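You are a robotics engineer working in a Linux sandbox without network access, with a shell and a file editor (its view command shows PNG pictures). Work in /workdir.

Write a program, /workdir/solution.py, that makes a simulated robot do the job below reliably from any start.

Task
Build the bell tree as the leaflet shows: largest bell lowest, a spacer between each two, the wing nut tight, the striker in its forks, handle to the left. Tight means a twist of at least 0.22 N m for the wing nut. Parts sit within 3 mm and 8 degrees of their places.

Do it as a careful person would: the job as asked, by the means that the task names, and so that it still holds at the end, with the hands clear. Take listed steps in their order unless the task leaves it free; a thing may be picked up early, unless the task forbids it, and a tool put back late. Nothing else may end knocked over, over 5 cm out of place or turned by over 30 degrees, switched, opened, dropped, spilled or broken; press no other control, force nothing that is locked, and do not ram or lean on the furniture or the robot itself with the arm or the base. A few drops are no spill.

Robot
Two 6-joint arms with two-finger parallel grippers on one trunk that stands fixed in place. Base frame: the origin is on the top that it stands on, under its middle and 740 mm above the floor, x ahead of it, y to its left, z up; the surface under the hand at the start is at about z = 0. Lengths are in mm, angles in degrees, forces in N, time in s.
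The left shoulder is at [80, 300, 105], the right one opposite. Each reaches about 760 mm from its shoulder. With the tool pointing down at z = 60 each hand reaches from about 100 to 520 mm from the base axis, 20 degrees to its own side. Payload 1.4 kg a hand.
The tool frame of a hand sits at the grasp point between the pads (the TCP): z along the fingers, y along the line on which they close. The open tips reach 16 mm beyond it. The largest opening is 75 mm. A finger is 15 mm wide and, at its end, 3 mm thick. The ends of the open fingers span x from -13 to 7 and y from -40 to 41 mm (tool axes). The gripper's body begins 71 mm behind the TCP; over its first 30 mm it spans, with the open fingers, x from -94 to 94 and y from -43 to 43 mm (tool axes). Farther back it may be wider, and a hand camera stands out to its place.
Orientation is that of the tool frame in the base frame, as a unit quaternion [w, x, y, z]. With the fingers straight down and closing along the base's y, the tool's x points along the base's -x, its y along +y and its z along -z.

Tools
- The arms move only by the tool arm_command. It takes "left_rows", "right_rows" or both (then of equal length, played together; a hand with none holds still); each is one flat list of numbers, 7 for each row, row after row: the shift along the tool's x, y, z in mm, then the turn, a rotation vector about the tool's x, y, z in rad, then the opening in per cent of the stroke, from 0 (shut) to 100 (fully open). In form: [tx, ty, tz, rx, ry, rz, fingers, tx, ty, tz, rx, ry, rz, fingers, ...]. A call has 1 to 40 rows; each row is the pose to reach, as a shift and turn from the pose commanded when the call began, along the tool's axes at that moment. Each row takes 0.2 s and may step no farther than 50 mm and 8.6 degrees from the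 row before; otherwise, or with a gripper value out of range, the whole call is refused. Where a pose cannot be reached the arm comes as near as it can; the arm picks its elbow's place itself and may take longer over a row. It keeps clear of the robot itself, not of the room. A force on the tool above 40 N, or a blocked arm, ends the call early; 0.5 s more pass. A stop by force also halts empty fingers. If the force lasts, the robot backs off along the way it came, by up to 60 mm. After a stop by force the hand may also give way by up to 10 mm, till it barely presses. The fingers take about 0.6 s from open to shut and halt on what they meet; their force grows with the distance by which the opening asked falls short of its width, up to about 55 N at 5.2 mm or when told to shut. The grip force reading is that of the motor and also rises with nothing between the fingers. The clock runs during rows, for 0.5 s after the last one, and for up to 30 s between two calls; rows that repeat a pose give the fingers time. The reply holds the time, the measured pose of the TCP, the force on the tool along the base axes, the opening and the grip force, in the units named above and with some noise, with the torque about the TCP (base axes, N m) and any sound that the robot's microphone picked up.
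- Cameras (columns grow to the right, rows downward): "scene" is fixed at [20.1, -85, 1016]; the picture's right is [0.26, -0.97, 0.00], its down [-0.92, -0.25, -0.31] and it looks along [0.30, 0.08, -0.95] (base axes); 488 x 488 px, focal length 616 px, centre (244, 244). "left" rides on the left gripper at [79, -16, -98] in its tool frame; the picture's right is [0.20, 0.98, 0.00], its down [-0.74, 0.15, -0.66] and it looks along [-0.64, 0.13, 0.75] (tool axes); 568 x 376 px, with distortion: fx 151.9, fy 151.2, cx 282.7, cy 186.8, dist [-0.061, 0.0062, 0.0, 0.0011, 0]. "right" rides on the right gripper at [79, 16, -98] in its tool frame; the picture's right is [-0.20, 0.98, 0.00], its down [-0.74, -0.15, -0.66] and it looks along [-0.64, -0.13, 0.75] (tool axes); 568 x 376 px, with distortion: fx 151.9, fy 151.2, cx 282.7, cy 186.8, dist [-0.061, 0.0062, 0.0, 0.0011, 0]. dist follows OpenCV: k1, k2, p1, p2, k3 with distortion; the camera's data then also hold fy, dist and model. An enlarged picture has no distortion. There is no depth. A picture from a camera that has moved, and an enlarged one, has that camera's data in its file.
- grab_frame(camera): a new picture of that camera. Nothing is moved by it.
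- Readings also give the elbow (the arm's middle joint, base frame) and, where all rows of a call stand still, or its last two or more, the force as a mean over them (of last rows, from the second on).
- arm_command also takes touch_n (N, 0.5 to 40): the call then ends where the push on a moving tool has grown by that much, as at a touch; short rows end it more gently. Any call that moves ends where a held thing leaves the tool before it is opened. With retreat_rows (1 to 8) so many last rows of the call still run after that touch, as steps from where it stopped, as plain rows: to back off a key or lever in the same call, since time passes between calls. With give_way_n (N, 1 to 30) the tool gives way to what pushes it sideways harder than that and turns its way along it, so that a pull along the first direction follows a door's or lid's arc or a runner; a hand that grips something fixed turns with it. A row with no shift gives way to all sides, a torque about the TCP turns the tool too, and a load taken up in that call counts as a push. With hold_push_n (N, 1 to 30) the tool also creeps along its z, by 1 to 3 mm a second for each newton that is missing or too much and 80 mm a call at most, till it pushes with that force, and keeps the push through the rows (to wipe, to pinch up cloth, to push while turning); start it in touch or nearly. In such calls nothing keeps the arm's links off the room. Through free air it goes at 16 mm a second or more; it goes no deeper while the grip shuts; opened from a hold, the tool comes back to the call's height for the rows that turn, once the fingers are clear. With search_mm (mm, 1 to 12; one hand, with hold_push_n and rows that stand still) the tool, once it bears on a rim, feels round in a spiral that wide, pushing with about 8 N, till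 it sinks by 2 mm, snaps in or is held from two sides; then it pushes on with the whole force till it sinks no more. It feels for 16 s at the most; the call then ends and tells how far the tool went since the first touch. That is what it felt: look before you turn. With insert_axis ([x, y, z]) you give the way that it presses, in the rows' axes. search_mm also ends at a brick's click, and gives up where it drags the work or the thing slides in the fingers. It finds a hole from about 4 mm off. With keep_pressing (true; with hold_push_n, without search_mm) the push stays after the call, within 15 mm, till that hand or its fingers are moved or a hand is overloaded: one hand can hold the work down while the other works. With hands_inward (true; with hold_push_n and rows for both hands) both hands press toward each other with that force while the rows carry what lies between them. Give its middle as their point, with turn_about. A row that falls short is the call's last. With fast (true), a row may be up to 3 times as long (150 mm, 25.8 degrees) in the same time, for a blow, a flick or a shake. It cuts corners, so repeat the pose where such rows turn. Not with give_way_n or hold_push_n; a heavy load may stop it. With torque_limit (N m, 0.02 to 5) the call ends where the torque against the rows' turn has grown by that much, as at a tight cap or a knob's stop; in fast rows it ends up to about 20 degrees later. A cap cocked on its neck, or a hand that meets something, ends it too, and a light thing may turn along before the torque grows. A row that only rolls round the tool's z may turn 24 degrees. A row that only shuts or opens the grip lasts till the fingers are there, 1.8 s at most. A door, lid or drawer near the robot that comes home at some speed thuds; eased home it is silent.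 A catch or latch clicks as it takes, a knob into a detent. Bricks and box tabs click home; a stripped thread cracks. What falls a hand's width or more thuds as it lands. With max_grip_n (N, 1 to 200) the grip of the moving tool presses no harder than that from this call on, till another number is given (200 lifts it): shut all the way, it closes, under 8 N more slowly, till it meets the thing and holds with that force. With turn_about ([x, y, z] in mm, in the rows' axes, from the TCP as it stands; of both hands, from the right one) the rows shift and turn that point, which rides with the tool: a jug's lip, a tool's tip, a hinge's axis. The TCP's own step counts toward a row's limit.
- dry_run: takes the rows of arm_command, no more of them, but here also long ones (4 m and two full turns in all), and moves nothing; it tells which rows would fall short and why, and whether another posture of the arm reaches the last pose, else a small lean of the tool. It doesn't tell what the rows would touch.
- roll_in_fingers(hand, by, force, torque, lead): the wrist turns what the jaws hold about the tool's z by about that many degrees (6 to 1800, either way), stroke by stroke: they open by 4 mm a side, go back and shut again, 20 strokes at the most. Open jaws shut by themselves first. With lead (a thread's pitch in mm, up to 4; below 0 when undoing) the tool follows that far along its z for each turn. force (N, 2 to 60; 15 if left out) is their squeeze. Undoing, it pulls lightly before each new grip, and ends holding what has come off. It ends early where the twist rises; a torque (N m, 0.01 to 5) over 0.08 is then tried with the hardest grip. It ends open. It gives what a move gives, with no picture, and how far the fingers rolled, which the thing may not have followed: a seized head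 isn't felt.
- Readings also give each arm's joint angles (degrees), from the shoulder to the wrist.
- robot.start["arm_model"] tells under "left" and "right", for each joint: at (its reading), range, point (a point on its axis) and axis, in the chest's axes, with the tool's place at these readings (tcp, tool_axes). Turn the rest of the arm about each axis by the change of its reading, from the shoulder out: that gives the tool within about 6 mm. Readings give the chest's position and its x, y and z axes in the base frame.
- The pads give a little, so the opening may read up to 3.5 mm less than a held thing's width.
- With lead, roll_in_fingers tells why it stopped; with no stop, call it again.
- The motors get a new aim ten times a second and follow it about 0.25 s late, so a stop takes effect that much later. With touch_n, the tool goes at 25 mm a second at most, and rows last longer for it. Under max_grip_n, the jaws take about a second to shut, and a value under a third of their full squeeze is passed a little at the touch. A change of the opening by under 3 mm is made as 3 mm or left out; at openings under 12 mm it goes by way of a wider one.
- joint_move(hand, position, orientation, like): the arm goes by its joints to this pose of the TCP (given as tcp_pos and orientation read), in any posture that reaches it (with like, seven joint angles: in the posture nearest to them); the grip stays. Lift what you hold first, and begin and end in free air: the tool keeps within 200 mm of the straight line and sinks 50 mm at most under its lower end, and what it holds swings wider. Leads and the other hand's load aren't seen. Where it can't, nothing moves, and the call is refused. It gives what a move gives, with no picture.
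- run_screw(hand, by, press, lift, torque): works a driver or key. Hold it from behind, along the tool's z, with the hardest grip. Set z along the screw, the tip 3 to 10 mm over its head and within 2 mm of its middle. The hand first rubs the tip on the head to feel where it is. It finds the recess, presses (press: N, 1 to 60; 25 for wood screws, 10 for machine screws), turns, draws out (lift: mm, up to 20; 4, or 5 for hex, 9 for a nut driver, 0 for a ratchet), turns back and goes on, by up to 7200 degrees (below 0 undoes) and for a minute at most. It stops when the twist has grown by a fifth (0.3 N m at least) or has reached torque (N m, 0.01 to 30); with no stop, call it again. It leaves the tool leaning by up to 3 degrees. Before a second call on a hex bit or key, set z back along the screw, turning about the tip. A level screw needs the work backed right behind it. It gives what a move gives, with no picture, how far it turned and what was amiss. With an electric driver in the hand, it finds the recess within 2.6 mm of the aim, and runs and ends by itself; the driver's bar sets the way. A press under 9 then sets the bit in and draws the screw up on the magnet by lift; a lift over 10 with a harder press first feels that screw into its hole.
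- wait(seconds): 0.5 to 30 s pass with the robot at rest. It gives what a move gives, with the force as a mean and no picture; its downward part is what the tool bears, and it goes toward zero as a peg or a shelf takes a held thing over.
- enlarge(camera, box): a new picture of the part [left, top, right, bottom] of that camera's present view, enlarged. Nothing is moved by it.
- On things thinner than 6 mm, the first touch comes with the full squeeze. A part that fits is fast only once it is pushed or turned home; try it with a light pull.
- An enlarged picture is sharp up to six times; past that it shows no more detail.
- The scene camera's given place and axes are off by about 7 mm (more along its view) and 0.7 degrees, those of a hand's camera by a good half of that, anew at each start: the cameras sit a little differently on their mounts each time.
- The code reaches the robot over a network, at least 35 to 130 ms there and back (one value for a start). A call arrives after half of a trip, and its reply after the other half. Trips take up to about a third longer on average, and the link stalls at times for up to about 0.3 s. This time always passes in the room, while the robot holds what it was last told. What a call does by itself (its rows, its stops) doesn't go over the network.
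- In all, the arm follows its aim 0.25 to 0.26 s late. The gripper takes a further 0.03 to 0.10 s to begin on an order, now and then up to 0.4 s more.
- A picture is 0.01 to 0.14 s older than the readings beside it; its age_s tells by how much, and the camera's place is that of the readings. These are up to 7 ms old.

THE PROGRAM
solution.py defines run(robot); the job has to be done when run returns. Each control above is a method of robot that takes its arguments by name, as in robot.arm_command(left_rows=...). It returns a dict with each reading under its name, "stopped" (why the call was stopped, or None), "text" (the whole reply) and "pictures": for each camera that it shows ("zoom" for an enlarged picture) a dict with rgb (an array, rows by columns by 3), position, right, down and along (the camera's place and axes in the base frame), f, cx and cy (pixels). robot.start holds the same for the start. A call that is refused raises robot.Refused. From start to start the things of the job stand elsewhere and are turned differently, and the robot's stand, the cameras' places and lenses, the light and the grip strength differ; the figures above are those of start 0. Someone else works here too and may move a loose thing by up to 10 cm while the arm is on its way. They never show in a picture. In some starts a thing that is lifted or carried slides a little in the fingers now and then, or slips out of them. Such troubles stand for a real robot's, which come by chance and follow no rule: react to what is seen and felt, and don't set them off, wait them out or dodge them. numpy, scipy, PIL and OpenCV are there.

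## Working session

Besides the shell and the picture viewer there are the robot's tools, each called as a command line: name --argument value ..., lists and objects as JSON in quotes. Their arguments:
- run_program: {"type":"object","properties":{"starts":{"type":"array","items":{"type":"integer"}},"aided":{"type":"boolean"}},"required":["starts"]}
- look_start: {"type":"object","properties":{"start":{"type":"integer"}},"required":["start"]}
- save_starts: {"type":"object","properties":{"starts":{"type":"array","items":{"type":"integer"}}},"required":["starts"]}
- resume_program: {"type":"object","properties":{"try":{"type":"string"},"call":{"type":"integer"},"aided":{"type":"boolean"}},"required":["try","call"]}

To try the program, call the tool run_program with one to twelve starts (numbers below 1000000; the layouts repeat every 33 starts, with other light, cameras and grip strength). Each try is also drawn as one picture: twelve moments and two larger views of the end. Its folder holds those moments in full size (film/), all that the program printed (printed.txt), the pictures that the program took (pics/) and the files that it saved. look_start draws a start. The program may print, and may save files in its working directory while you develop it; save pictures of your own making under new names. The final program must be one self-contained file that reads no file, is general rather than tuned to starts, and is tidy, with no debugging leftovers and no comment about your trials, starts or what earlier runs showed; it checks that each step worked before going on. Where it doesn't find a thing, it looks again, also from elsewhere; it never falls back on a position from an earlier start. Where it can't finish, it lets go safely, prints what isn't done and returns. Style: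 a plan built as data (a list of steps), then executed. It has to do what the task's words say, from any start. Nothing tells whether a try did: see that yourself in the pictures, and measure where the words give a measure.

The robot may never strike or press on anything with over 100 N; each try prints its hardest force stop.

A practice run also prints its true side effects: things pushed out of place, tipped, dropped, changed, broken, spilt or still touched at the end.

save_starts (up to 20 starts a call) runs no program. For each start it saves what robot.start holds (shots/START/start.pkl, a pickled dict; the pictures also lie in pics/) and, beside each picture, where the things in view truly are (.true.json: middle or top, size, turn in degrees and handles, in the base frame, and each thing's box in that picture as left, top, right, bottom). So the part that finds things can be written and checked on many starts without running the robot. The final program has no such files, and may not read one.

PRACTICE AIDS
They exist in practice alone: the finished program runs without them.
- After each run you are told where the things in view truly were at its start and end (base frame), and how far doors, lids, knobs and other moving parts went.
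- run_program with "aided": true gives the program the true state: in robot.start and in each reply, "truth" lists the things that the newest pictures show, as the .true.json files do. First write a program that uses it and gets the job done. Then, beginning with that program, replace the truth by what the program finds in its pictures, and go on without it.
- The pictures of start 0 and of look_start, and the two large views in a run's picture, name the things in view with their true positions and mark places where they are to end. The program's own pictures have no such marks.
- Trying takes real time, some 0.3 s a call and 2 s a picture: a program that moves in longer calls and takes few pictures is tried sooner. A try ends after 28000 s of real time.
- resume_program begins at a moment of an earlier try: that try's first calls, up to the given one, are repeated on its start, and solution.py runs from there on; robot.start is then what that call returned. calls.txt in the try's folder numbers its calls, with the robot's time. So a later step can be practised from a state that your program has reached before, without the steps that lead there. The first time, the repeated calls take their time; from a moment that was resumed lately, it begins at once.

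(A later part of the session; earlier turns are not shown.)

```bash
cd /workdir; cat src/d_vision.py src/e_arm.py
```

```text
# ---------------------------------------------------------------- pictures

MIXES = {'gold': (0.5, 0.5, -1.0), 'red': (1.0, -1.0, 0.0), 'grey': (1.5, 0.0, -1.5),
         'bright': (0.33, 0.33, 0.33), 'dark': (-0.33, -0.33, -0.33)}


class View:
    """A picture without distortion and the pose of its camera."""

    def __init__(self, picture, pose=None):
        self.rgb = np.asarray(picture['rgb'], np.float32)
        self.pose = pose or camera_pose(picture)
        self.f = float(picture['f'])
        self.centre = np.array([picture['cx'], picture['cy']], float) - 0.5
        self.shape = self.rgb.shape[:2]
        self.hidden = np.zeros(self.shape, np.uint8)
        self.maps = {}

    def depth(self, points):
        return (np.asarray(points, float) - self.pose.p) @ self.pose.R[:, 2]

    def project(self, points):
        v = (np.asarray(points, float) - self.pose.p) @ self.pose.R
        return v[..., :2] / np.maximum(v[..., 2:], 5.0) * self.f + self.centre

    def rays(self, pixels):
        v = (np.asarray(pixels, float) - self.centre) / self.f
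        return unit(np.concatenate([v, np.ones_like(v[..., :1])], -1) @ self.pose.R.T)

    def within(self, pixels, border=2):
        pixels = np.asarray(pixels)
        return ((pixels >= border) & (pixels <= np.array(self.shape[::-1]) - 1 - border)).all(-1)

    def outline(self, points):
        pixels = np.clip(self.project(points), -2e4, 2e4).astype(np.float32)
        return cv2.convexHull(pixels)[:, 0]

    def mask(self, points):
        mask = np.zeros(self.shape, np.uint8)
        if self.depth(points).max() > 5:
            cv2.fillConvexPoly(mask, np.round(self.outline(points) * 8).astype(np.int32), 1, shift=3)
        return mask

    def hide(self, points, margin=2):
        """Leave out of all fits what a convex body covers."""
        disc = cv2.getStructuringElement(cv2.MORPH_ELLIPSE, (2 * margin + 1,) * 2)
        self.hidden |= cv2.dilate(self.mask(points), disc)

    def shown(self, pixels):
        u = np.clip(np.round(pixels).astype(int), 0, np.array(self.shape[::-1]) - 1)
        return self.within(pixels) & (self.hidden[u[..., 1], u[..., 0]] == 0)

    def edge_map(self, edge):
        """A picture that falls by about 1 across an outline of that kind, from inside to outside."""
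        if edge not in self.maps:
            level = cv2.blur(self.rgb.mean(2), (61, 61)) + 30
            image = self.rgb / level[..., None] * 2.2 if edge == 'any' else self.rgb @ np.float32(MIXES[edge]) / level * 1.5
            self.maps[edge] = cv2.GaussianBlur(image, (0, 0), 0.7)
        return self.maps[edge]

    def grain(self, edge):
        if (edge, 'grain') not in self.maps:
            steps = np.atleast_3d(np.diff(self.edge_map(edge)[::4], axis=1))
            self.maps[edge, 'grain'] = float(np.median(np.linalg.norm(steps, axis=2)))
        return self.maps[edge, 'grain']

    def shrunk(self, factor):
        """The same view with its pixels larger by a factor."""
        (cx, cy), scale = (self.centre + 0.5) / factor, {'dsize': None, 'fx': 1 / factor, 'fy': 1 / factor}
        view = View({'rgb': cv2.resize(self.rgb, interpolation=cv2.INTER_AREA, **scale),
                     'f': self.f / factor, 'cx': cx, 'cy': cy}, self.pose)
        view.hidden = cv2.resize(self.hidden, interpolation=cv2.INTER_NEAREST, **scale)
        return view

    def slopes(self, edge, blur):
        if (edge, blur) not in self.maps:
            image = cv2.GaussianBlur(self.edge_map(edge), (0, 0), blur) * blur * 0.3
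            self.maps[edge, blur] = cv2.Sobel(image, -1, 1, 0), cv2.Sobel(image, -1, 0, 1)
        return self.maps[edge, blur]


def camera_pose(picture):
    axes = np.column_stack([picture['right'], picture['down'], picture['along']])
    return Pose(picture['position'], Rotation.from_matrix(axes).as_matrix())


def sample(image, pixels):
    pixels = np.asarray(pixels, np.float32)
    return cv2.remap(image, pixels[..., 0], pixels[..., 1], cv2.INTER_LINEAR, borderMode=cv2.BORDER_REPLICATE)


def inside_by(hull, pixels):
    """How far pixels lie inside a convex outline."""
    along = np.roll(hull, -1, 0) - hull
    keep = np.linalg.norm(along, axis=1) > 1e-3
    inward = unit(along[keep])[:, ::-1] * [-1, 1]
    return (pixels @ inward.T - (hull[keep] * inward).sum(1)).min(1, initial=1e6)


def trace(view, pieces, pose, spacing=5.0):
    """Points along the visible outline of each piece: (piece, points in the part's frame, pixels, normals)."""
    outlines = []
    for piece in pieces:
        world = pose(piece.points)
        facing = piece.facing is None or unit(view.pose.p - world.mean(0)) @ pose.R @ piece.facing > 0.12
        if facing and view.depth(world).min() > 10:
            pixels = view.project(world)
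            order = cv2.convexHull(pixels.astype(np.float32), returnPoints=False)[:, 0]
            if len(order) > 2:
                outlines.append((piece, order, pixels[order], view.depth(world[order])))
    traced = []
    for piece, order, hull, depth in outlines:
        if not piece.edge:
            continue
        along = np.roll(hull, -1, 0) - hull
        length = np.linalg.norm(along, axis=1) + 1e-9
        ends = np.cumsum(length)
        count = int(np.clip(ends[-1] / spacing, 12, 400))
        at = (np.arange(count) + 0.5) * ends[-1] / count
        i = np.searchsorted(ends, at)
        j = (i + 1) % len(order)
        share = 1 - (ends[i] - at) / length[i]
        pixels = hull[i] + along[i] * share[:, None]
        share = (share * depth[i] / (share * depth[i] + (1 - share) * depth[j]))[:, None]
        points = piece.points[order[i]] * (1 - share) + piece.points[order[j]] * share
        normals = unit(along[i])[:, ::-1] * [1, -1]
        keep = view.shown(pixels)
        for other, _, cover, _ in outlines:
            if isinstance(other, Body):
                keep &= ~other.covers(pose.inverse()(view.pose.p), points)
            elif other is not piece and other.layer >= piece.layer and other.facing is None:
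                keep &= inside_by(cover, pixels) < -1.5
        if keep.any():
            traced.append((piece, points[keep], pixels[keep], normals[keep]))
    return traced


def edge_offsets(view, edge, pixels, normals, reach):
    """How far along each normal the edge lies, and how strong it is."""
    steps = np.arange(-reach - 1, reach + 1.01, 0.5)
    lines = pixels[:, None] + steps[None, :, None] * normals[:, None]
    across = normals[:, None, ::-1] * [1, -1]
    image = view.edge_map(edge)
    profile = sum(sample(image, lines + across * k) for k in (-1.5, 0, 1.5)) / 3
    fall = profile[:, :-2] - profile[:, 2:]
    fall = np.linalg.norm(fall, axis=2) if edge == 'any' else fall
    steps = steps[1:-1]
    peak = (fall[:, 1:-1] >= fall[:, :-2]) & (fall[:, 1:-1] > fall[:, 2:])
    merit = peak * np.sqrt(np.maximum(fall[:, 1:-1], 0)) * np.exp(-0.7 * (steps[1:-1] / reach) ** 2)
    i, k = np.arange(len(pixels)), merit.argmax(1) + 1
    a, b, c = fall[i, k - 1], fall[i, k], fall[i, k + 1]
    offsets = steps[k] + np.clip(0.25 * (a - c) / np.minimum(a - 2 * b + c, -1e-6), -0.3, 0.3)
    return offsets, np.where(merit.max(1) > 0, b - 2 * view.grain(edge), 0.0)


class Fit:
    """A part's pose as fitted to pictures, with the share of its outline that was found."""

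    def __init__(self, pose, support, count, shares):
        self.pose, self.support, self.count, self.shares = pose, support, count, shares

    @property
    def evenness(self):
        """The share that was found, with each kind of piece counting the same however long its outline is."""
        kinds = collections.defaultdict(list)
        for piece, share in self.shares.items():
            kinds[piece.layer, piece.weight].append(share)
        return np.mean([np.mean(shares) for shares in kinds.values()] or [0.0])


def fit_outline(views, pieces, start, slack, prior=None, anchor=(0, 0, 0), reaches=(10, 6, 4, 2.5, 2, 2)):
    """Move a part until its outline lies on the edges in the pictures.

    slack: how far the anchor (x, y, z) and the turn (about x, y, z) may be from the prior pose.
    """
    prior, pose, firm = prior or start, start, 1 / np.asarray(slack, float) ** 2
    shares = {}
    for reach in reaches:
        pivot, rows, misses, weights, shares = pose(anchor), [], [], [], {}
        for view in views:
            for piece, points, pixels, normals in trace(view, pieces, pose):
                offsets, strength = edge_offsets(view, piece.edge, pixels, normals, reach)
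                world = pose(points)
                local = (world - view.pose.p) @ view.pose.R
                slope = np.c_[normals, -(normals * local[:, :2]).sum(1) / local[:, 2]] * view.f / local[:, 2:]
                slope = slope @ view.pose.R.T
                rows.append(np.c_[slope, np.radians(np.cross(world - pivot, slope))])
                misses.append(offsets)
                weights.append(np.clip((strength - 0.02) / 0.06, 0, 1) * piece.weight)
                shares.setdefault(piece, []).extend((strength > 0.03) & (np.abs(offsets) < 1.2))
        if not rows:
            break
        rows, misses, weights = np.vstack(rows), np.concatenate(misses), np.concatenate(weights)
        away = np.r_[pivot - prior(anchor), turn_of(pose.R @ prior.R.T)]
        step = np.zeros(6)
        for scale in (1.0, 0.5, 0.3, 0.25):
            w = weights / (1 + ((misses - rows @ step) / (scale * reach)) ** 2) ** 2 / (0.45 * reach) ** 2
            normal = rows.T @ (rows * w[:, None]) + np.diag(firm)
            step = np.linalg.solve(normal, rows.T @ (w * misses) - firm * away)
        pose = pose.turned(turn(step[3:]), pivot).shifted(step[:3])
    found = np.concatenate([[]] + list(shares.values()))
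    return Fit(pose, found.mean() if len(found) else 0.0, int(found.sum()),
               {piece: float(np.mean(hits)) for piece, hits in shares.items()})


def slide_outline(view, pieces, pose, reach):
    """Swing a part about the camera, by up to reach pixels, to where its outline meets the most edge."""
    reach = int(np.clip(reach, 6, 110))
    step = 2 + reach // 30
    blur = step + 0.5
    shifts = block(range(-reach, reach + 1, step), range(-reach, reach + 1, step), [0])[:, :2]
    merit, middle = np.zeros(len(shifts)), []
    for piece, _, pixels, normals in trace(view, pieces, pose, spacing=8.0):
        at = shifts[:, None] + pixels
        du, dv = (np.atleast_3d(sample(image, at)) for image in view.slopes(piece.edge, blur))
        rise, cross = (du * n[:, :1] + dv * n[:, 1:] for n in (normals, normals[:, ::-1] * [1, -1]))
        fall = np.linalg.norm(rise, axis=2) if piece.edge == 'any' else -rise[..., 0]
        merit += (np.clip(fall - np.linalg.norm(cross, axis=2), 0, 0.5) * view.shown(at)).sum(1) * piece.weight
        middle.append(pixels)
    if not middle:
        return pose
    middle = np.vstack(middle).mean(0)
    best = shifts[np.argmax(merit * (1 - 0.15 * (shifts ** 2).sum(1) / reach ** 2))]
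    return pose.turned(swing(view.rays(middle), view.rays(middle + best)), view.pose.p)


# ---------------------------------------------------------------- one arm: readings, moves and its camera

STROKE = 75.0
PLAY = np.array([0.4, 0.8, 0.9, 0.8, 0.6, 0.65])
ERROR_SIZES = np.array([2, 2, 2, 3, 3, 3, 20, 20, 20, 1, 1, 2, 1.5, 2.5])


class Trouble(Exception):
    """A step did not come off."""


def numbers(values):
    return [float(v) for v in np.ravel(values)]


def true_pose(hand, q, errors):
    """Where the fingers are at some readings, given the errors of the joints, the arm's foot and the gripper."""
    return Pose(errors[6:9], turn([*errors[9:11], 0])) @ tool_pose(hand, q + errors[:6]) @ Pose(errors[11:])


def pose_gap(a, b):
    """One length for how far two poses are apart, a degree counting as a millimetre."""
    return size(np.r_[a(TIP) - b(TIP), turn_of(a.R @ b.R.T)])


class Friction:
    """How far each joint rests from its command: a sag, and a play against the way it last moved."""

    def __init__(self):
        self.state = np.c_[np.zeros(6), PLAY]
        self.spread = np.tile(np.diag([0.3, 0.15]) ** 2, (6, 1, 1))

    def lag(self, way):
        return self.state[:, 0] - way * self.state[:, 1]

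    def doubt(self, sag):
        self.spread[:, 0, 0] += sag ** 2

    def learn(self, lag, way, moved):
        self.spread += np.diag([0.08, 0.02]) ** 2
        surprise = np.clip(lag - self.lag(way), -1.0, 1.0)
        for joint in np.flatnonzero(moved):
            h = np.array([1.0, -way[joint]])
            gain = self.spread[joint] @ h / (h @ self.spread[joint] @ h + 0.16 ** 2)
            self.state[joint] += gain * surprise[joint]
            self.spread[joint] -= np.outer(gain, h @ self.spread[joint])
        self.state[:, 1] = np.clip(self.state[:, 1], 0.3 * PLAY, 2 * PLAY)


class Arm:
    def __init__(self, robot, hand):
        self.robot, self.hand = robot, hand
        self.errors = np.zeros(len(ERROR_SIZES))
        self.friction = Friction()
        self.way = np.zeros(6)
        self.sent = None
        self.part = self.held = self.grasp = None
        self.calibrated = False
        self.read(robot.start)
        self.asked_opening = STROKE
        self.lens = robot.start['pictures'][hand]
        self.mount = Pose([79.0, -16.0 * SIDE[hand], -97.7], self.reading.R.T @ camera_pose(self.lens).R)

    def read(self, reply):
        self.reply = reply
        w, x, y, z = reply[self.hand + '_orientation']
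        self.reading = Pose(reply[self.hand + '_tcp_pos'], Rotation.from_quat([x, y, z, w]).as_matrix())
        coarse, fine = np.delete(reply[self.hand + '_joint angles'], 2), joints_for(self.hand, self.reading)
        self.q = fine if fine is not None and np.abs(fine - coarse).max() < 1.5 else coarse
        self.opening = reply[self.hand + '_opening']

    @property
    def pose(self):
        return self.place(self.q)

    def place(self, q):
        return true_pose(self.hand, q, self.errors)

    def solve(self, pose):
        """The readings at which the fingers have this pose, or None."""
        foot = Pose(self.errors[6:9], turn([*self.errors[9:11], 0]))
        q = joints_for(self.hand, foot.inverse() @ pose @ Pose(-self.errors[11:]))
        return None if q is None else q - self.errors[:6]

    def line(self, start, end, step=10.0):
        """The joint path of a straight move, or None where it leaves the arm's reach."""
        count = int(np.ceil(max(size(end.p - start.p) / step, size(turn_of(end.R @ start.R.T)) / 6, 1)))
        path = [self.solve(start.towards(end, k / count)) for k in range(1, count + 1)]
        return path if min(map(joint_room, path)) > 0.5 else None

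    def rows(self, commands):
        back = tool_pose(self.hand, self.sent).inverse()
        steps = [back @ tool_pose(self.hand, q) for q in commands]
        fingers = np.clip(self.asked_opening / STROKE * 100, 0, 100)
        return numbers([[*step.p, *np.radians(turn_of(step.R)), fingers] for step in steps])

    def refuses(self, pose):
        """Whether the arm would stop short of a pose to keep clear of the robot's body."""
        if self.sent is None:
            self.take_over()
        q = self.solve(pose)
        text = self.robot.dry_run(**{self.hand + '_rows': self.rows([self.q if q is None else q])})['text']
        return 'no clear posture' in text and 'other arm' not in text

    def take_over(self):
        """Command the place where the arm stands, so that the rows have a known start."""
        self.sent, self.way = np.clip(self.q, JOINT_LOW, JOINT_HIGH), np.zeros(6)
        pose = tool_pose(self.hand, self.sent)
        x, y, z, w = Rotation.from_matrix(pose.R).as_quat()
        with contextlib.suppress(self.robot.Refused):
            self.read(self.robot.joint_move(hand=self.hand, position=numbers(pose.p), orientation=numbers([w, x, y, z]),
                                            like=numbers(np.insert(self.sent, 2, 0))))

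    def divide(self, start, end, pace):
        """Even steps between two joint commands, each short enough for a row."""
        for count in itertools.count(int(np.abs(end - start).max() // 8) + 1):
            steps = np.linspace(start, end, count + 1)
            poses = [tool_pose(self.hand, q) for q in steps]
            if all(size(a.p - b.p) <= pace and size(turn_of(a.R @ b.R.T)) <= 7.5 for a, b in zip(poses, poses[1:])):
                return list(steps[1:])

    def send(self, commands, pace=45.0, hold=1, **options):
        """Play joint commands as rows of at most pace mm."""
        if self.sent is None:
            self.take_over()
        rows = [self.sent]
        for q in commands:
            rows += self.divide(rows[-1], np.clip(q, JOINT_LOW - 1.5, JOINT_HIGH + 1.5), pace)
        rows = rows[1:] + rows[-1:] * hold
        while rows:
            turns = np.reshape(self.rows(rows[:40]), (-1, 7))[:, 3:6]
            count = 1
            while count < len(turns) and size(turns[count] - turns[count - 1]) < np.radians(8.5):
                count += 1
            self.read(self.robot.arm_command(**{self.hand + '_rows': self.rows(rows[:count])}, **options))
            self.sent, rows = rows[count - 1], rows[count:]
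            if self.reply['stopped']:
                self.sent = None
                return False
        if 'out of reach' in self.reply['text'] and np.abs(self.q - self.sent).max() > 3:
            self.take_over()
        return True

    def follow(self, path, pace=45.0, hold=1, free=True, **options):
        """Go through joint readings; each command leads its joint by what the friction holds it back."""
        if self.sent is None:
            self.take_over()
        begin, turning, commands = self.q, self.q.copy(), [self.sent]
        for q in path:
            moves = (np.abs(q - turning) > 0.12) | ((q - turning) * self.way > 0)
            way = np.where(moves, np.sign(q - turning), self.way)
            lag = self.friction.lag(way)
            if len(commands) == 1:
                commands.append(np.where(way != self.way, begin - self.friction.lag(0.8 * way), self.sent))
            turning, self.way = np.where(moves, q, turning), way
            commands.append(np.where(moves, q - lag, commands[-1]))
        done = self.send(commands[1:], pace, hold, **options)
        if done and free:
            self.friction.doubt(np.abs(self.q - begin).max() / 200)
            self.friction.learn(self.q - self.sent, self.way, (self.q - begin) * self.way > 0.4)
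        return done

    def settle(self, goal, within=1.2, tries=6):
        """Nudge the joints till the fingers are at a pose; tells how far they are still off."""
        aim_q = self.solve(goal)
        for _ in range(tries if joint_room(aim_q) > -1 else 0):
            gap = pose_gap(self.pose, goal)
            if gap < within or self.sent is None:
                break
            miss = aim_q - self.q
            effect = np.array([pose_gap(self.place(self.q + step), self.pose) for step in np.diag(miss)])
            moves = effect > 0.3 * min(gap, 2 * within)
            way = np.where(moves, np.sign(miss), self.way)
            slack = self.friction.lag(way) - (self.q - self.sent)
            change = np.where(way != self.way, 0.8 * miss - 0.8 * slack, miss + 0.04 * way)
            self.way, begin = way, self.q
            if self.send([self.sent + np.clip(change, -3, 3) * moves], hold=1):
                self.friction.learn(self.q - self.sent, way, (self.q - begin) * way > 0.2)
        return pose_gap(self.pose, goal)

    def go(self, goal, pace=30.0, within=None, **options):
        """Move the fingers along a straight line."""
        path = self.line(self.pose, goal, min(pace, 20.0))
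        if path is None:
            raise Trouble(f'the {self.hand} arm cannot go straight on')
        done = self.follow(path, max(pace, 20.0), **options)
        if done and within:
            self.settle(goal, within)
        return done

    def grip(self, opening, **options):
        if self.sent is None:
            self.take_over()
        self.asked_opening = opening
        self.send([self.sent], hold=2, **options)
        return self.opening

    def relax(self):
        """Stop pressing on what the hand touches."""
        self.way = np.zeros(6)
        self.send([self.q - self.friction.lag(self.way)])

    def twist(self):
        """The torque with which something resists a clockwise turn of the hand, seen from above."""
        return self.reply[self.hand + '_moment'][2]

    def holds(self):
        return self.grasp.width / 2 - 1 < self.opening < self.grasp.width + 4

    def load(self):
        return self.part.at(self.pose @ self.held)

    def rest(self, seconds=0.5):
        self.read(self.robot.wait(seconds=seconds))

    def camera(self):
        return self.pose @ self.mount

    def look(self, points, margin=1.15):
        """An enlarged picture that takes in some points."""
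        local = self.camera().inverse()(np.atleast_2d(points))
        flat = np.clip(local[:, :2] / np.maximum(local[:, 2:], 10.0), -2.2, 2.2)
        r2 = np.minimum((flat ** 2).sum(1, keepdims=True), 5.0)
        k1, k2 = self.lens['dist'][:2]
        pixels = flat * (1 + k1 * r2 + k2 * r2 ** 2) * self.lens['f'] + [self.lens['cx'], self.lens['cy']]
        return self.picture(box_around(pixels, self.lens['rgb'].shape, margin))

    def picture(self, box=None):
        box = box or [0, 0, *self.lens['rgb'].shape[1::-1]]
        return View(self.robot.enlarge(camera=self.hand, box=box)['pictures']['zoom'], self.camera())

    def sight(self, opening):
        """A test for which points, given in the tool's frame, the camera shows past the gripper."""
        view = View({'rgb': np.zeros((200, 300, 3)), 'f': 95, 'cx': 150, 'cy': 100}, self.mount)
        for body in gripper_bodies(opening):
            view.hide(body, 3)
        return lambda points: view.shown(view.project(points)) & (view.depth(points) > 40)

    def find_fingertips(self):
        """Set the camera's place on the hand right by where it sees the open fingertips."""
        pieces = finger_tips(self.opening)
        view = self.look(self.pose([(0, y, z) for y in (-50, 50) for z in (22, -8)]))
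        view.pose = self.mount
        fits = []
        for nearer in (0, 8, -8):
            start = slide_outline(view, pieces, Pose(-nearer * self.mount.R[:, 2]), 40)
            fits.append(fit_outline([view], pieces, start, [9, 9, 9, 0.02, 0.02, 0.02], reaches=(12, 8, 5, 3, 2, 2)))
        best = max(fits, key=lambda fit: fit.count)
        if best.support > 0.8:
            self.mount = self.mount.shifted(-best.pose.p)
        return best.support > 0.8


def box_around(pixels, shape, margin):
    """A box with the picture's proportions, enlarged six times at most."""
    whole = np.array(shape[1::-1], float)
    low, high = np.clip(pixels.min(0), 0, whole), np.clip(pixels.max(0), 0, whole)
    half = whole / 2 * np.clip(((high - low) / whole).max() * margin, 1 / 6, 1)
    middle = np.clip((low + high) / 2, half, whole - half)
    return [int(round(v)) for v in np.r_[middle - half, middle + half]]
```

```bash
cd /workdir; cat src/f_plan.py src/g_things.py src/h_find.py
```

```text
# ---------------------------------------------------------------- keeping clear

def solid(pose, middle, half=(0, 0), height=(0, 0), radius=0.0):
    """An upright prism over a rectangle whose corners are rounded by a radius."""
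    return np.r_[pose(np.r_[middle, 0])[:2], np.mean(height), cos(pose.yaw), sin(pose.yaw), half,
                 np.ptp(height) / 2, radius]


def gaps_to(solids, points):
    """The distance of each point to each solid."""
    d = points[..., None, :] - solids[:, :3]
    c, s = solids[:, 3], solids[:, 4]
    u = np.maximum(np.abs(d[..., 0] * c + d[..., 1] * s) - solids[:, 5], 0)
    v = np.maximum(np.abs(d[..., 1] * c - d[..., 0] * s) - solids[:, 6], 0)
    side, top = np.hypot(u, v) - solids[:, 8], np.abs(d[..., 2]) - solids[:, 7]
    return np.hypot(np.maximum(side, 0), np.maximum(top, 0)) + np.minimum(np.maximum(side, top), 0)


ROBOT_SOLIDS = [solid(Pose(), (0, 0), height=(0, 1100), radius=32), solid(Pose(), (0, 0), height=(0, 60), radius=58),
                *(solid(Pose(), arm_base(hand)[:2], height=(0, 125), radius=38) for hand in SIDE)]
# The arms' own control keeps the hands out of these wider bodies.
BERTHS = np.array([*ROBOT_SOLIDS[:2], *(solid(Pose(), arm_base(hand)[:2], height=(0, 147), radius=59) for hand in SIDE),
                   *(solid(Pose(), arm_base(hand)[:2], (0, 85), (0, 56), 52) for hand in SIDE)])
LOOSE_HEIGHT = 36.0
FINGER_BALLS = np.array([(2.5, 2, 13.5, 2.5), (-4, 2, 13.5, 2.5), (1, 3, 4, 4), (-12, 3, 4, 4), (-1, 4, -8, 6),
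                         (-21, 4, -8, 6), (-5, 9, -27, 10), (-33, 9, -27, 10), (-9, 14, -54, 15), (-42, 14, -54, 15),
                         (-74, 14, -62, 15)])
BODY_BALLS = np.array([(x, y, -88, 19) for x in (-12, -44, -76) for y in (-46, -15, 15, 46)] +
                      [(x, 0, -74, 11) for x in range(-84, -10, 12)] + [(-44, 0, -122, 36), (-44, 0, -162, 38)])


def hand_balls(arm, opening):
    """Balls (x, y, z, radius) in the tool's frame that cover the gripper and its camera."""
    fingers = FINGER_BALLS + [0, opening / 2, 0, 0]
    eye = np.array([79.0, -16.0 * SIDE[arm.hand], -98.0])
    stalk = [(*(eye + ([-10, 0, -125] - eye) * share), 8) for share in (0.3, 0.5, 0.7)]
    return np.vstack([fingers, fingers * [1, -1, 1, 1], BODY_BALLS, [(*eye, 19)], stalk])


def link_balls(arm, q):
    shoulder, elbow, wrist, middle = arm_chain(arm.hand, q + arm.errors[:6])[0]
    upper = [(*(shoulder + (elbow - shoulder) * share), 40) for share in (0, 0.2, 0.4, 0.6, 0.8, 1)]
    fore = [(*(elbow + (wrist - elbow) * share), 50) for share in (0.2, 0.4, 0.6, 0.8)]
    return np.array([*upper, *fore, (*wrist, 40), (*middle, 40)])


def carried(pose, balls):
    return np.c_[pose(balls[:, :3]), balls[:, 3]]


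def ball_gap(a, b):
    return (np.linalg.norm(a[:, None, :3] - b[:, :3], axis=2) - a[:, 3:] - b[:, 3]).min()


class Space:
    """The room that an arm has, with its fingers at some opening and with what it holds.

    The hand keeps within a fence, since walls may stand at the table's edges.
    """

    def __init__(self, arm, other, solids, fence, opening, load):
        self.arm, self.solids, self.fence = arm, np.array(solids + ROBOT_SOLIDS), fence
        self.hand = np.vstack([hand_balls(arm, opening), np.reshape(load, (-1, 4))])
        self.load_count = len(load)
        self.other = np.vstack([link_balls(other, other.q), carried(other.pose, hand_balls(other, other.opening))])
        self.other[:, 3] += 22

    def room(self, q, floor=LOOSE_HEIGHT):
        """The least gap between the arm at these readings and anything else.

        The gap to the floor is left out for the fingers and their load where that floor is the table itself.
        """
        if joint_room(q) < 0.5:
            return -99.0
        links, hand = link_balls(self.arm, q), carried(self.arm.place(q), self.hand)
        balls = np.vstack([hand, links[3:]])
        low = balls if floor else hand[2 * len(FINGER_BALLS):len(hand) - self.load_count]
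        outer = np.vstack([hand, links[-2:]])
        return min((gaps_to(self.solids, balls[:, :3]) - balls[:, 3:]).min(), ball_gap(balls, self.other),
                   ball_gap(hand, links[:5]), (low[:, 2] - low[:, 3]).min() - floor,
                   (inside_by(self.fence, outer[:, :2]) - outer[:, 3]).min())

    def room_at(self, pose, spare=4.0):
        """The gap at a working pose; it counts only if the joints have some degrees to spare there."""
        q = self.arm.solve(pose)
        return self.room(q, 0) if joint_room(q) > spare else -99.0

    def berth(self, pose):
        """How far the hand at a pose is from where the arm's own control would stop it."""
        hand = carried(pose, self.hand)
        return (gaps_to(BERTHS, hand[:, :3]) - hand[:, 3:]).min()

    def leeway(self, q):
        return min(self.room(q), self.berth(self.arm.place(q)) + 12)

    def passable(self, a, b, need):
        count = int(np.ceil(joint_distance(a, b) / 20)) + 1
        shares = sorted(np.arange(1, count) / count, key=lambda share: abs(share - 0.5))
        return all(self.leeway(q) > need(q) for q in (a + (b - a) * share for share in shares))

    def route(self, goal, margin, random):
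        """Joint readings that lead to a goal in the clear, by way of poses drawn at random where need be."""
        ends = [(self.arm.place(q).p, self.leeway(q)) for q in (self.arm.q, goal)]

        def need(q):
            p = self.arm.place(q).p
            return min(margin, *(room - 3 + 0.25 * size(p - end) for end, room in ends))

        nodes, blocked, clear = [self.arm.q, goal], set(), set()
        for _ in range(5):
            cost = np.array([[joint_distance(a, b) + 80 for a in nodes] for b in nodes])
            while True:
                for i, j in blocked:
                    cost[i, j] = cost[j, i] = 0
                before = dijkstra(cost, indices=0, return_predecessors=True)[1]
                if before[1] < 0:
                    break
                path = [1]
                while path[0]:
                    path.insert(0, before[path[0]])
                for hop in sorted(set(zip(path, path[1:])) - clear):
                    if not self.passable(nodes[hop[0]], nodes[hop[1]], need):
                        blocked.add(hop)
                        break
                    clear.add(hop)
                else:
                    return [nodes[i] for i in path[1:]]
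            aloft = (self.detour(nodes[0], goal, random) for _ in range(400))
            beside = (nodes[random.randint(len(nodes) if k % 2 else 2)] + random.normal(0, 12, 6) for k in range(400))
            for drawn, count in ((aloft, 20), (beside, 8)):
                nodes += list(itertools.islice((q for q in drawn if joint_room(q) > 3 and self.leeway(q) > need(q)), count))
        return None

    def detour(self, a, b, random):
        pose = self.arm.place(a + (b - a) * np.clip(random.uniform(-0.3, 1.3), 0, 1))
        outward = unit((pose.p - arm_base(self.arm.hand)) * [1, 1, 0])
        shift = Z * random.uniform(10, 220) + outward * random.uniform(-130, 70) + random.normal(0, 20, 3)
        level = pose.towards(Pose(pose.p, aim(bearing(outward), 35)), random.uniform(0, 1))
        return self.arm.solve(level.shifted(shift))


def joint_distance(a, b):
    return size((a - b) * [8, 7, 7, 4, 3, 2])


# ---------------------------------------------------------------- the things of the job

class Part:
    """A loose part. Its frame has z along its bore; seat and top are where it bears and is borne on in the stack."""

    def __init__(self, kind, pose, width=0):
        self.kind, self.pose, self.width = kind, pose, width
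        if kind == 'bell':
            self.shape, self.top = bell_shape(width), bell_height(width)
            self.seat, self.neck = self.top - BELL_BORE_LENGTH, self.top - BOSS_HEIGHT
        elif kind == 'spacer':
            self.shape, self.seat, self.neck, self.top = spacer_shape(), 0.0, 0.0, SPACER_HEIGHT
        elif kind == 'nut':
            self.shape, self.seat, self.neck, self.top = nut_shape(), 0.0, 1.0, HUB_HEIGHT
        else:
            self.shape, self.seat, self.neck, self.top = striker_shape(), 0.0, 0.0, 0.0
        self.points = np.vstack([piece.points for piece in self.shape])

    def __str__(self):
        return f'{self.width} mm bell' if self.kind == 'bell' else self.kind

    @property
    def middle(self):
        return (self.points.min(0) + self.points.max(0)) / 2

    @property
    def upright(self):
        return self.pose.tilt < 45

    def world(self):
        return self.pose(self.points)

    def at(self, pose):
        moved = copy.copy(self)
        moved.pose = pose
        return moved

    def resting(self, spot, R):
        """The part with these axes and its middle over a spot of the table."""
        return self.at(Pose([*(spot[:2] - (R @ self.middle)[:2]), -(self.points @ R[2]).min()], R))

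    def restings(self, spot, along=None):
        """The ways in which the part may lie at a spot; a striker lies along a direction, if that is known."""
        if self.kind == 'striker':
            axes = [rot_z(yaw) for yaw in (range(0, 360, 30) if along is None else (along, along + 180))]
        else:
            axes = [np.eye(3)] + [rot_z(yaw) @ rot_x(90) for yaw in range(0, 180, 30) if self.kind == 'spacer']
        return [self.resting(spot, R) for R in axes]

    def solids(self):
        if self.kind == 'bell' and self.pose.tilt < 10:
            foot, r = self.pose.p[2], self.width / 2
            rings = ((r, 0.45 * self.neck), (0.85 * r, 0.75 * self.neck), (0.6 * r, self.neck - 1), (BOSS_RADIUS, self.top))
            return [solid(self.pose, (0, 0), height=(foot, foot + top), radius=radius) for radius, top in rings]
        world = self.world()
        middle, sides, yaw = cv2.minAreaRect(np.float32(world[:, :2]))
        return [solid(Pose([*middle, 0], rot_z(yaw)), (0, 0), np.array(sides) / 2, (world[:, 2].min(), world[:, 2].max()))]

    def balls(self):
        """Balls in its own frame that cover it."""
        if self.kind == 'bell':
            ring = lathe([(self.width / 2 - 9, 8)], 12)
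            return np.vstack([np.c_[ring, np.full(len(ring), 10.0)], [(0, 0, self.top - 10, 14)]])
        if self.kind == 'striker':
            return np.array([(x, 0, 0, 9 if x < -40 or x > 75 else 5) for x in np.linspace(-81, 81, 15)])
        return np.array([(0, 0, self.top / 2, 10.5)] + [(x, 0, 15, 7) for x in (-15, 15) if self.kind == 'nut'])


class Stand:
    """The stand. Its pose is level; as it was last seen, it is tilted by the errors of the arm that saw it."""

    def __init__(self, pose):
        self.pose, self.seen, self.stack = pose, pose, []

    def note(self, seen):
        self.pose, self.seen = Pose([*seen.p[:2], 0], rot_z(seen.yaw)), seen
        return seen

    def level(self, count=None):
        """The height on which the next part will bear, or the one after so many."""
        return SLEEVE_TOP + sum(part.top - part.seat for part in self.stack[:count])

    def place_for(self, part, count=None):
        """A part's pose in the stand's frame as the next in the stack, or after so many."""
        return Pose(ROD + Z * (self.level(count) - part.seat))

    def shape(self):
        pieces = stand_shape(self.level())
        for count, part in enumerate(self.stack):
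            place = self.place_for(part, count)
            pieces += [Piece(place(piece.points), 'any', 3 + count, 0.6)
                       for piece in part.shape if piece.layer == 0]
        return pieces

    def solids(self, rod=True):
        """The stand's bodies; without the rod, only the parts that stand out from it are among them."""
        solids = [solid(self.pose, (0, 0), PLATE[:2], (0, PLATE[2])),
                  *(solid(self.pose, (x, FORK_Y), (4, 9), (0, FORK_TOP)) for x in (-FORK_X, FORK_X))]
        for count, part in enumerate(self.stack):
            part.pose = self.pose @ self.place_for(part, count)
            solids += part.solids()[:None if rod else 2] if part.kind == 'bell' else []
        return solids + rod * [solid(self.pose, ROD[:2], height=(0, self.level()), radius=BOSS_RADIUS),
                               solid(self.pose, ROD[:2], height=(0, ROD_TOP), radius=4)]


LEAFLET_SLOPE = 0.57
LEAFLET_CORNERS = np.vstack([block((-210, 210), (0, 193), [0]), block((-210, 210), [151], [265])])


def leaflet_solids(pose):
    """The leaflet's easel as steps; its frame lies under the middle of its front edge, with y to the back."""
    fronts = np.arange(0, 265, 53) * LEAFLET_SLOPE
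    return [solid(pose, (0, (front + 200) / 2), (220, (200 - front) / 2), (0, front / LEAFLET_SLOPE + 56))
            for front in fronts]


# ---------------------------------------------------------------- finding things in a wide picture

def hide_robot(view, arms, within=np.inf):
    """Leave out of a view what the robot covers, as far as it is within some depth."""
    ball = unit(block(*[(-1, 0, 1)] * 3))
    bodies = [lathe([(55, 0), (55, 60)], 12), lathe([(30, 0), (30, 400)], 8)]
    for arm in arms:
        foot = arm_base(arm.hand)
        joints = [foot, *arm_chain(arm.hand, arm.q + arm.errors[:6])[0]]
        bodies += [block((-38, 38), (-102, 102), (-105, -102)) + foot, lathe([(37, -105), (37, 0)], 12, foot)]
        bodies += [np.vstack([a + 42 * ball, b + 42 * ball]) for a, b in zip(joints, joints[1:])]
        bodies += [arm.pose(body) for body in gripper_bodies(arm.opening)]
    for body in bodies:
        if -40 < view.depth(body).min() < within:
            view.hide(body)
    return view


def surfaces(view):
    """Which pixels show the table, which something golden or red, and which stand out from what is around them."""
    rgb = cv2.GaussianBlur(view.rgb, (0, 0), 0.7) + 8
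    logs = np.log(rgb)
    blue, green, light = logs[..., 2] - logs[..., 0], logs[..., 1] - logs[..., 0], np.log(rgb.mean(2))
    rays = view.rays(np.stack(np.meshgrid(*map(np.arange, view.shape[::-1])), -1))
    below = (rays[..., 2] < np.percentile(rays[..., 2], 40)) & (view.hidden == 0)
    bluest = below & (blue >= np.percentile(blue[below], 60))
    local = light - cv2.medianBlur(np.uint8(light * 45), 25) / 45
    blue, green, light = (image - np.median(image[bluest]) for image in (blue, green, light))
    red = (green < -0.55) & (green < 0.62 * blue)
    return {'table': (blue > -0.2) & (light > -1.1), 'red': red, 'gold': (blue < -1.0) & ~red,
            'steel': (blue < -0.2) & (blue > -0.9) & (light > -0.8), 'pale': light > -0.3,
            'speck': np.abs(local) > 0.17}


def table_points(view):
    """Points near the camera at which it shows the bare table."""
    points = block(*[np.arange(-375, 376, 25)] * 2, [0]) + view.pose.p * [1, 1, 0]
    pixels, table = view.project(points), cv2.erode(np.float32(surfaces(view)['table']), np.ones((15, 15)))
    return points[view.shown(pixels) & (view.depth(points) > 30) & (sample(table, pixels[None])[0] > 0.9)]


def search(probes, xs, ys, yaws):
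    """The pose on the table at which groups of points meet the most evidence, and its score.

    A probe is (points, weight, [(view, evidence)]); evidence runs from -1 to 1.
    """
    def scores(places, yaw):
        total = 0
        for points, weight, pictures in probes:
            world = np.float32(places[:, None] + points @ rot_z(yaw).T)
            found = sum(sample(evidence, view.project(world)) for view, evidence in pictures)
            total = total + weight * np.clip(found, -1, 1).mean(1)
        return total

    for _ in range(2):
        places = block(xs, ys, [0])
        table = np.array([scores(places, yaw) for yaw in yaws])
        i, j = np.unravel_index(table.argmax(), table.shape)
        pose = Pose(places[j], rot_z(yaws[i]))
        xs, ys, yaws = (best + (values[1] - values[0]) * np.linspace(-1.2, 1.2, 9)
                        for best, values in zip((*pose.p[:2], pose.yaw), (xs, ys, yaws)))
    return pose, table.max()


def evidence(view, values):
    """A blurred picture of evidence, which is 0 where the view shows nothing."""
    image = cv2.GaussianBlur(np.float32(values), (0, 0), 1.5) * (view.hidden == 0)
    image[[0, -1]] = image[:, [0, -1]] = 0
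    return view, image


def guess_stand(view):
    """The stand's pose, but for half a turn, or None."""
    seen = surfaces(view)
    plate = [evidence(view, np.where(seen['table'], -1, np.where(seen['gold'] | seen['red'], 0, 1 - 0.5 * seen['pale'])))]
    xs, ys = np.linspace(-70, 70, 4), np.linspace(-54, 54, 4)
    around = np.vstack([block(xs, (-88, 88), [5]), block((-105, 105), ys, [5])])
    x, y = view.pose.p[:2]
    pose, score = search([(block(xs, ys, [10]), 1, plate), (around, -1, plate)],
                         np.arange(70, x + 480, 15), np.arange(y - 480, y + 480, 15), np.arange(0, 180, 12))
    return pose if score > 1.2 else None


def guess_leaflet(views):
    """The leaflet's pose, by its print and by the free table before and beside it, or None."""
    printed, table = [], []
    for view in views:
        seen = surfaces(view)
        specks = cv2.blur(np.float32(seen['speck'] & ~seen['table'] & (view.hidden == 0)), (15, 15))
        paper = cv2.blur(np.float32(seen['pale'] & ~seen['table']), (15, 15)) > 0.4
        printed.append(evidence(view, np.where(seen['table'], -1, np.where(paper & (specks > 0.03), 1, -0.2))))
        table.append(evidence(view, np.where(seen['table'], 1, -1)))
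    xs = np.linspace(-190, 190, 7)
    face = block(xs, [0], np.linspace(30, 235, 4))
    ends = block((-240, 240), [0], (0, 30, 90, 150, 210))
    face[:, 1], ends[:, 1] = LEAFLET_SLOPE * face[:, 2], LEAFLET_SLOPE * ends[:, 2]
    pose, score = search([(face, 1.5, printed), (ends, -0.7, printed), (block(xs, [-18], [0]), 0.5, table),
                          (block(xs, [12], [8]), -0.5, table)],
                         np.arange(250, 750, 25), np.arange(-400, 450, 25), np.arange(-150, -9, 10))
    return pose if score > 1.2 else None


def guess_nut(view, spot, doubt):
    """The nut near a spot, upright and on its side, by its upper faces, which mirror the ceiling."""
    def mirrored(points):
        return np.vstack([points, np.array(points) * [-1, 1, 1]])

    ridge = np.array([(10, 0, 15), (13, 0, 19.3), (16, 0, 21), (19, 0, 21)])
    upright = (lathe([(6.2, HUB_HEIGHT)], 10), mirrored(ridge),
               np.vstack([mirrored(ridge + 5 * Y), mirrored(ridge - 5 * Y), block((-4, 4), (-11, 11), [HUB_HEIGHT])]))
    lying = (block((-3, 0, 3), [8], (2, 6, 10)), mirrored([(12, 1.7, 7), (13, 1.7, 13), (18, 1.7, 14), (16, 1.7, 19), (19, 1.7, 19)]),
             mirrored([(8, 1.7, 19), (12, 1.7, 24), (18, 1.7, 24), (24, 1.7, 20), (24, 1.7, 13), (19, 1.7, 7), (14, 1.7, 1)]))
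    steel = [evidence(view, np.where(surfaces(view)['steel'], 1, -1))]
    guesses, reach = [], np.arange(-doubt, doubt + 1, 2.0)
    for R in NUT_RESTS:
        nut = Part('nut', Pose()).resting(np.zeros(3), R)
        (hub, wings, around), period = (upright, 180) if nut.upright else (lying, 360)
        pose, score = search([(nut.pose(hub), 0.4, steel), (nut.pose(wings), 0.6, steel), (nut.pose(around), -0.6, steel)],
                             spot[0] + reach, spot[1] + reach, np.arange(0, period, 10))
        guesses += [nut.at(pose @ nut.pose)] * bool(score > 0.5)
    return guesses


def blobs(mask):
    """The middle, length, width and direction of each patch of a map, in cells."""
    for contour in cv2.findContours(np.uint8(mask), cv2.RETR_EXTERNAL, cv2.CHAIN_APPROX_SIMPLE)[0]:
        middle, (a, b), angle = cv2.minAreaRect(contour)
        yield np.array(middle), max(a, b) + 1, min(a, b) + 1, angle + 90 * (b > a)


def guess_parts(view, kind):
    """For each patch that may be a part of some kind, the ways in which it may lie there."""
    seen, cell = surfaces(view), 2.0
    corner = view.pose.p[:2] - 560
    plane = np.stack(np.meshgrid(*[np.arange(0, 1120, cell)] * 2), -1) + corner
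    points = np.dstack([plane, np.full(plane.shape[:2], 7.0)])
    pixels = view.project(points)
    known = view.shown(pixels) & (view.depth(points) > 30) & (plane[..., 0] > 30)
    known &= np.linalg.norm(plane - view.pose.p[:2], axis=2) < min(560, 2.2 * view.pose.p[2])
    wanted = {'bell': seen['gold'], 'spacer': seen['red'], 'striker': ~seen['table'], 'nut': ~seen['table'] | seen['speck']}
    mask = np.uint8((sample(np.float32(wanted[kind]), pixels) > 0.4) & known)
    mask = cv2.morphologyEx(mask, cv2.MORPH_CLOSE, np.ones((5, 5)))
    table = np.float32(sample(np.float32(seen['table']), pixels) > 0.5) * known

    def free_around(middle, radius):
        return sample(table, lathe([(radius / cell, 0)], 24)[None, :, :2] + middle).mean()

    guesses = []
    if kind == 'bell':
        outlines = cv2.findContours(mask, cv2.RETR_EXTERNAL, cv2.CHAIN_APPROX_SIMPLE)[0]
        room = cv2.distanceTransform(cv2.drawContours(mask, outlines, -1, 1, -1), cv2.DIST_L2, 5) * cell
        for _ in range(12):
            _, radius, _, middle = cv2.minMaxLoc(room)
            cv2.circle(room, middle, int((radius + 15) / cell), 0, -1)
            if 18 < radius < 60 and free_around(np.array(middle), radius + 14) > 0.15:
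                widths = sorted(BELL_WIDTHS, key=lambda width: abs(width - 2 * radius - 4))
                guesses.append([Part(kind, Pose([*(corner + np.array(middle) * cell), 0]), width) for width in widths])
        return guesses
    (shortest, longest), widest = {'spacer': ((12, 42), 30), 'nut': ((14, 75), 50), 'striker': ((135, 220), 45)}[kind]
    for middle, length, width, angle in sorted(blobs(mask), key=lambda blob: -blob[1] * blob[2]):
        if shortest < length * cell < longest and 6 < width * cell < widest:
            if kind == 'spacer' or free_around(middle, length * cell / 2 + 10) > 0.4:
                guesses.append(Part(kind, Pose()).restings(corner + middle * cell, angle))
    return guesses
```

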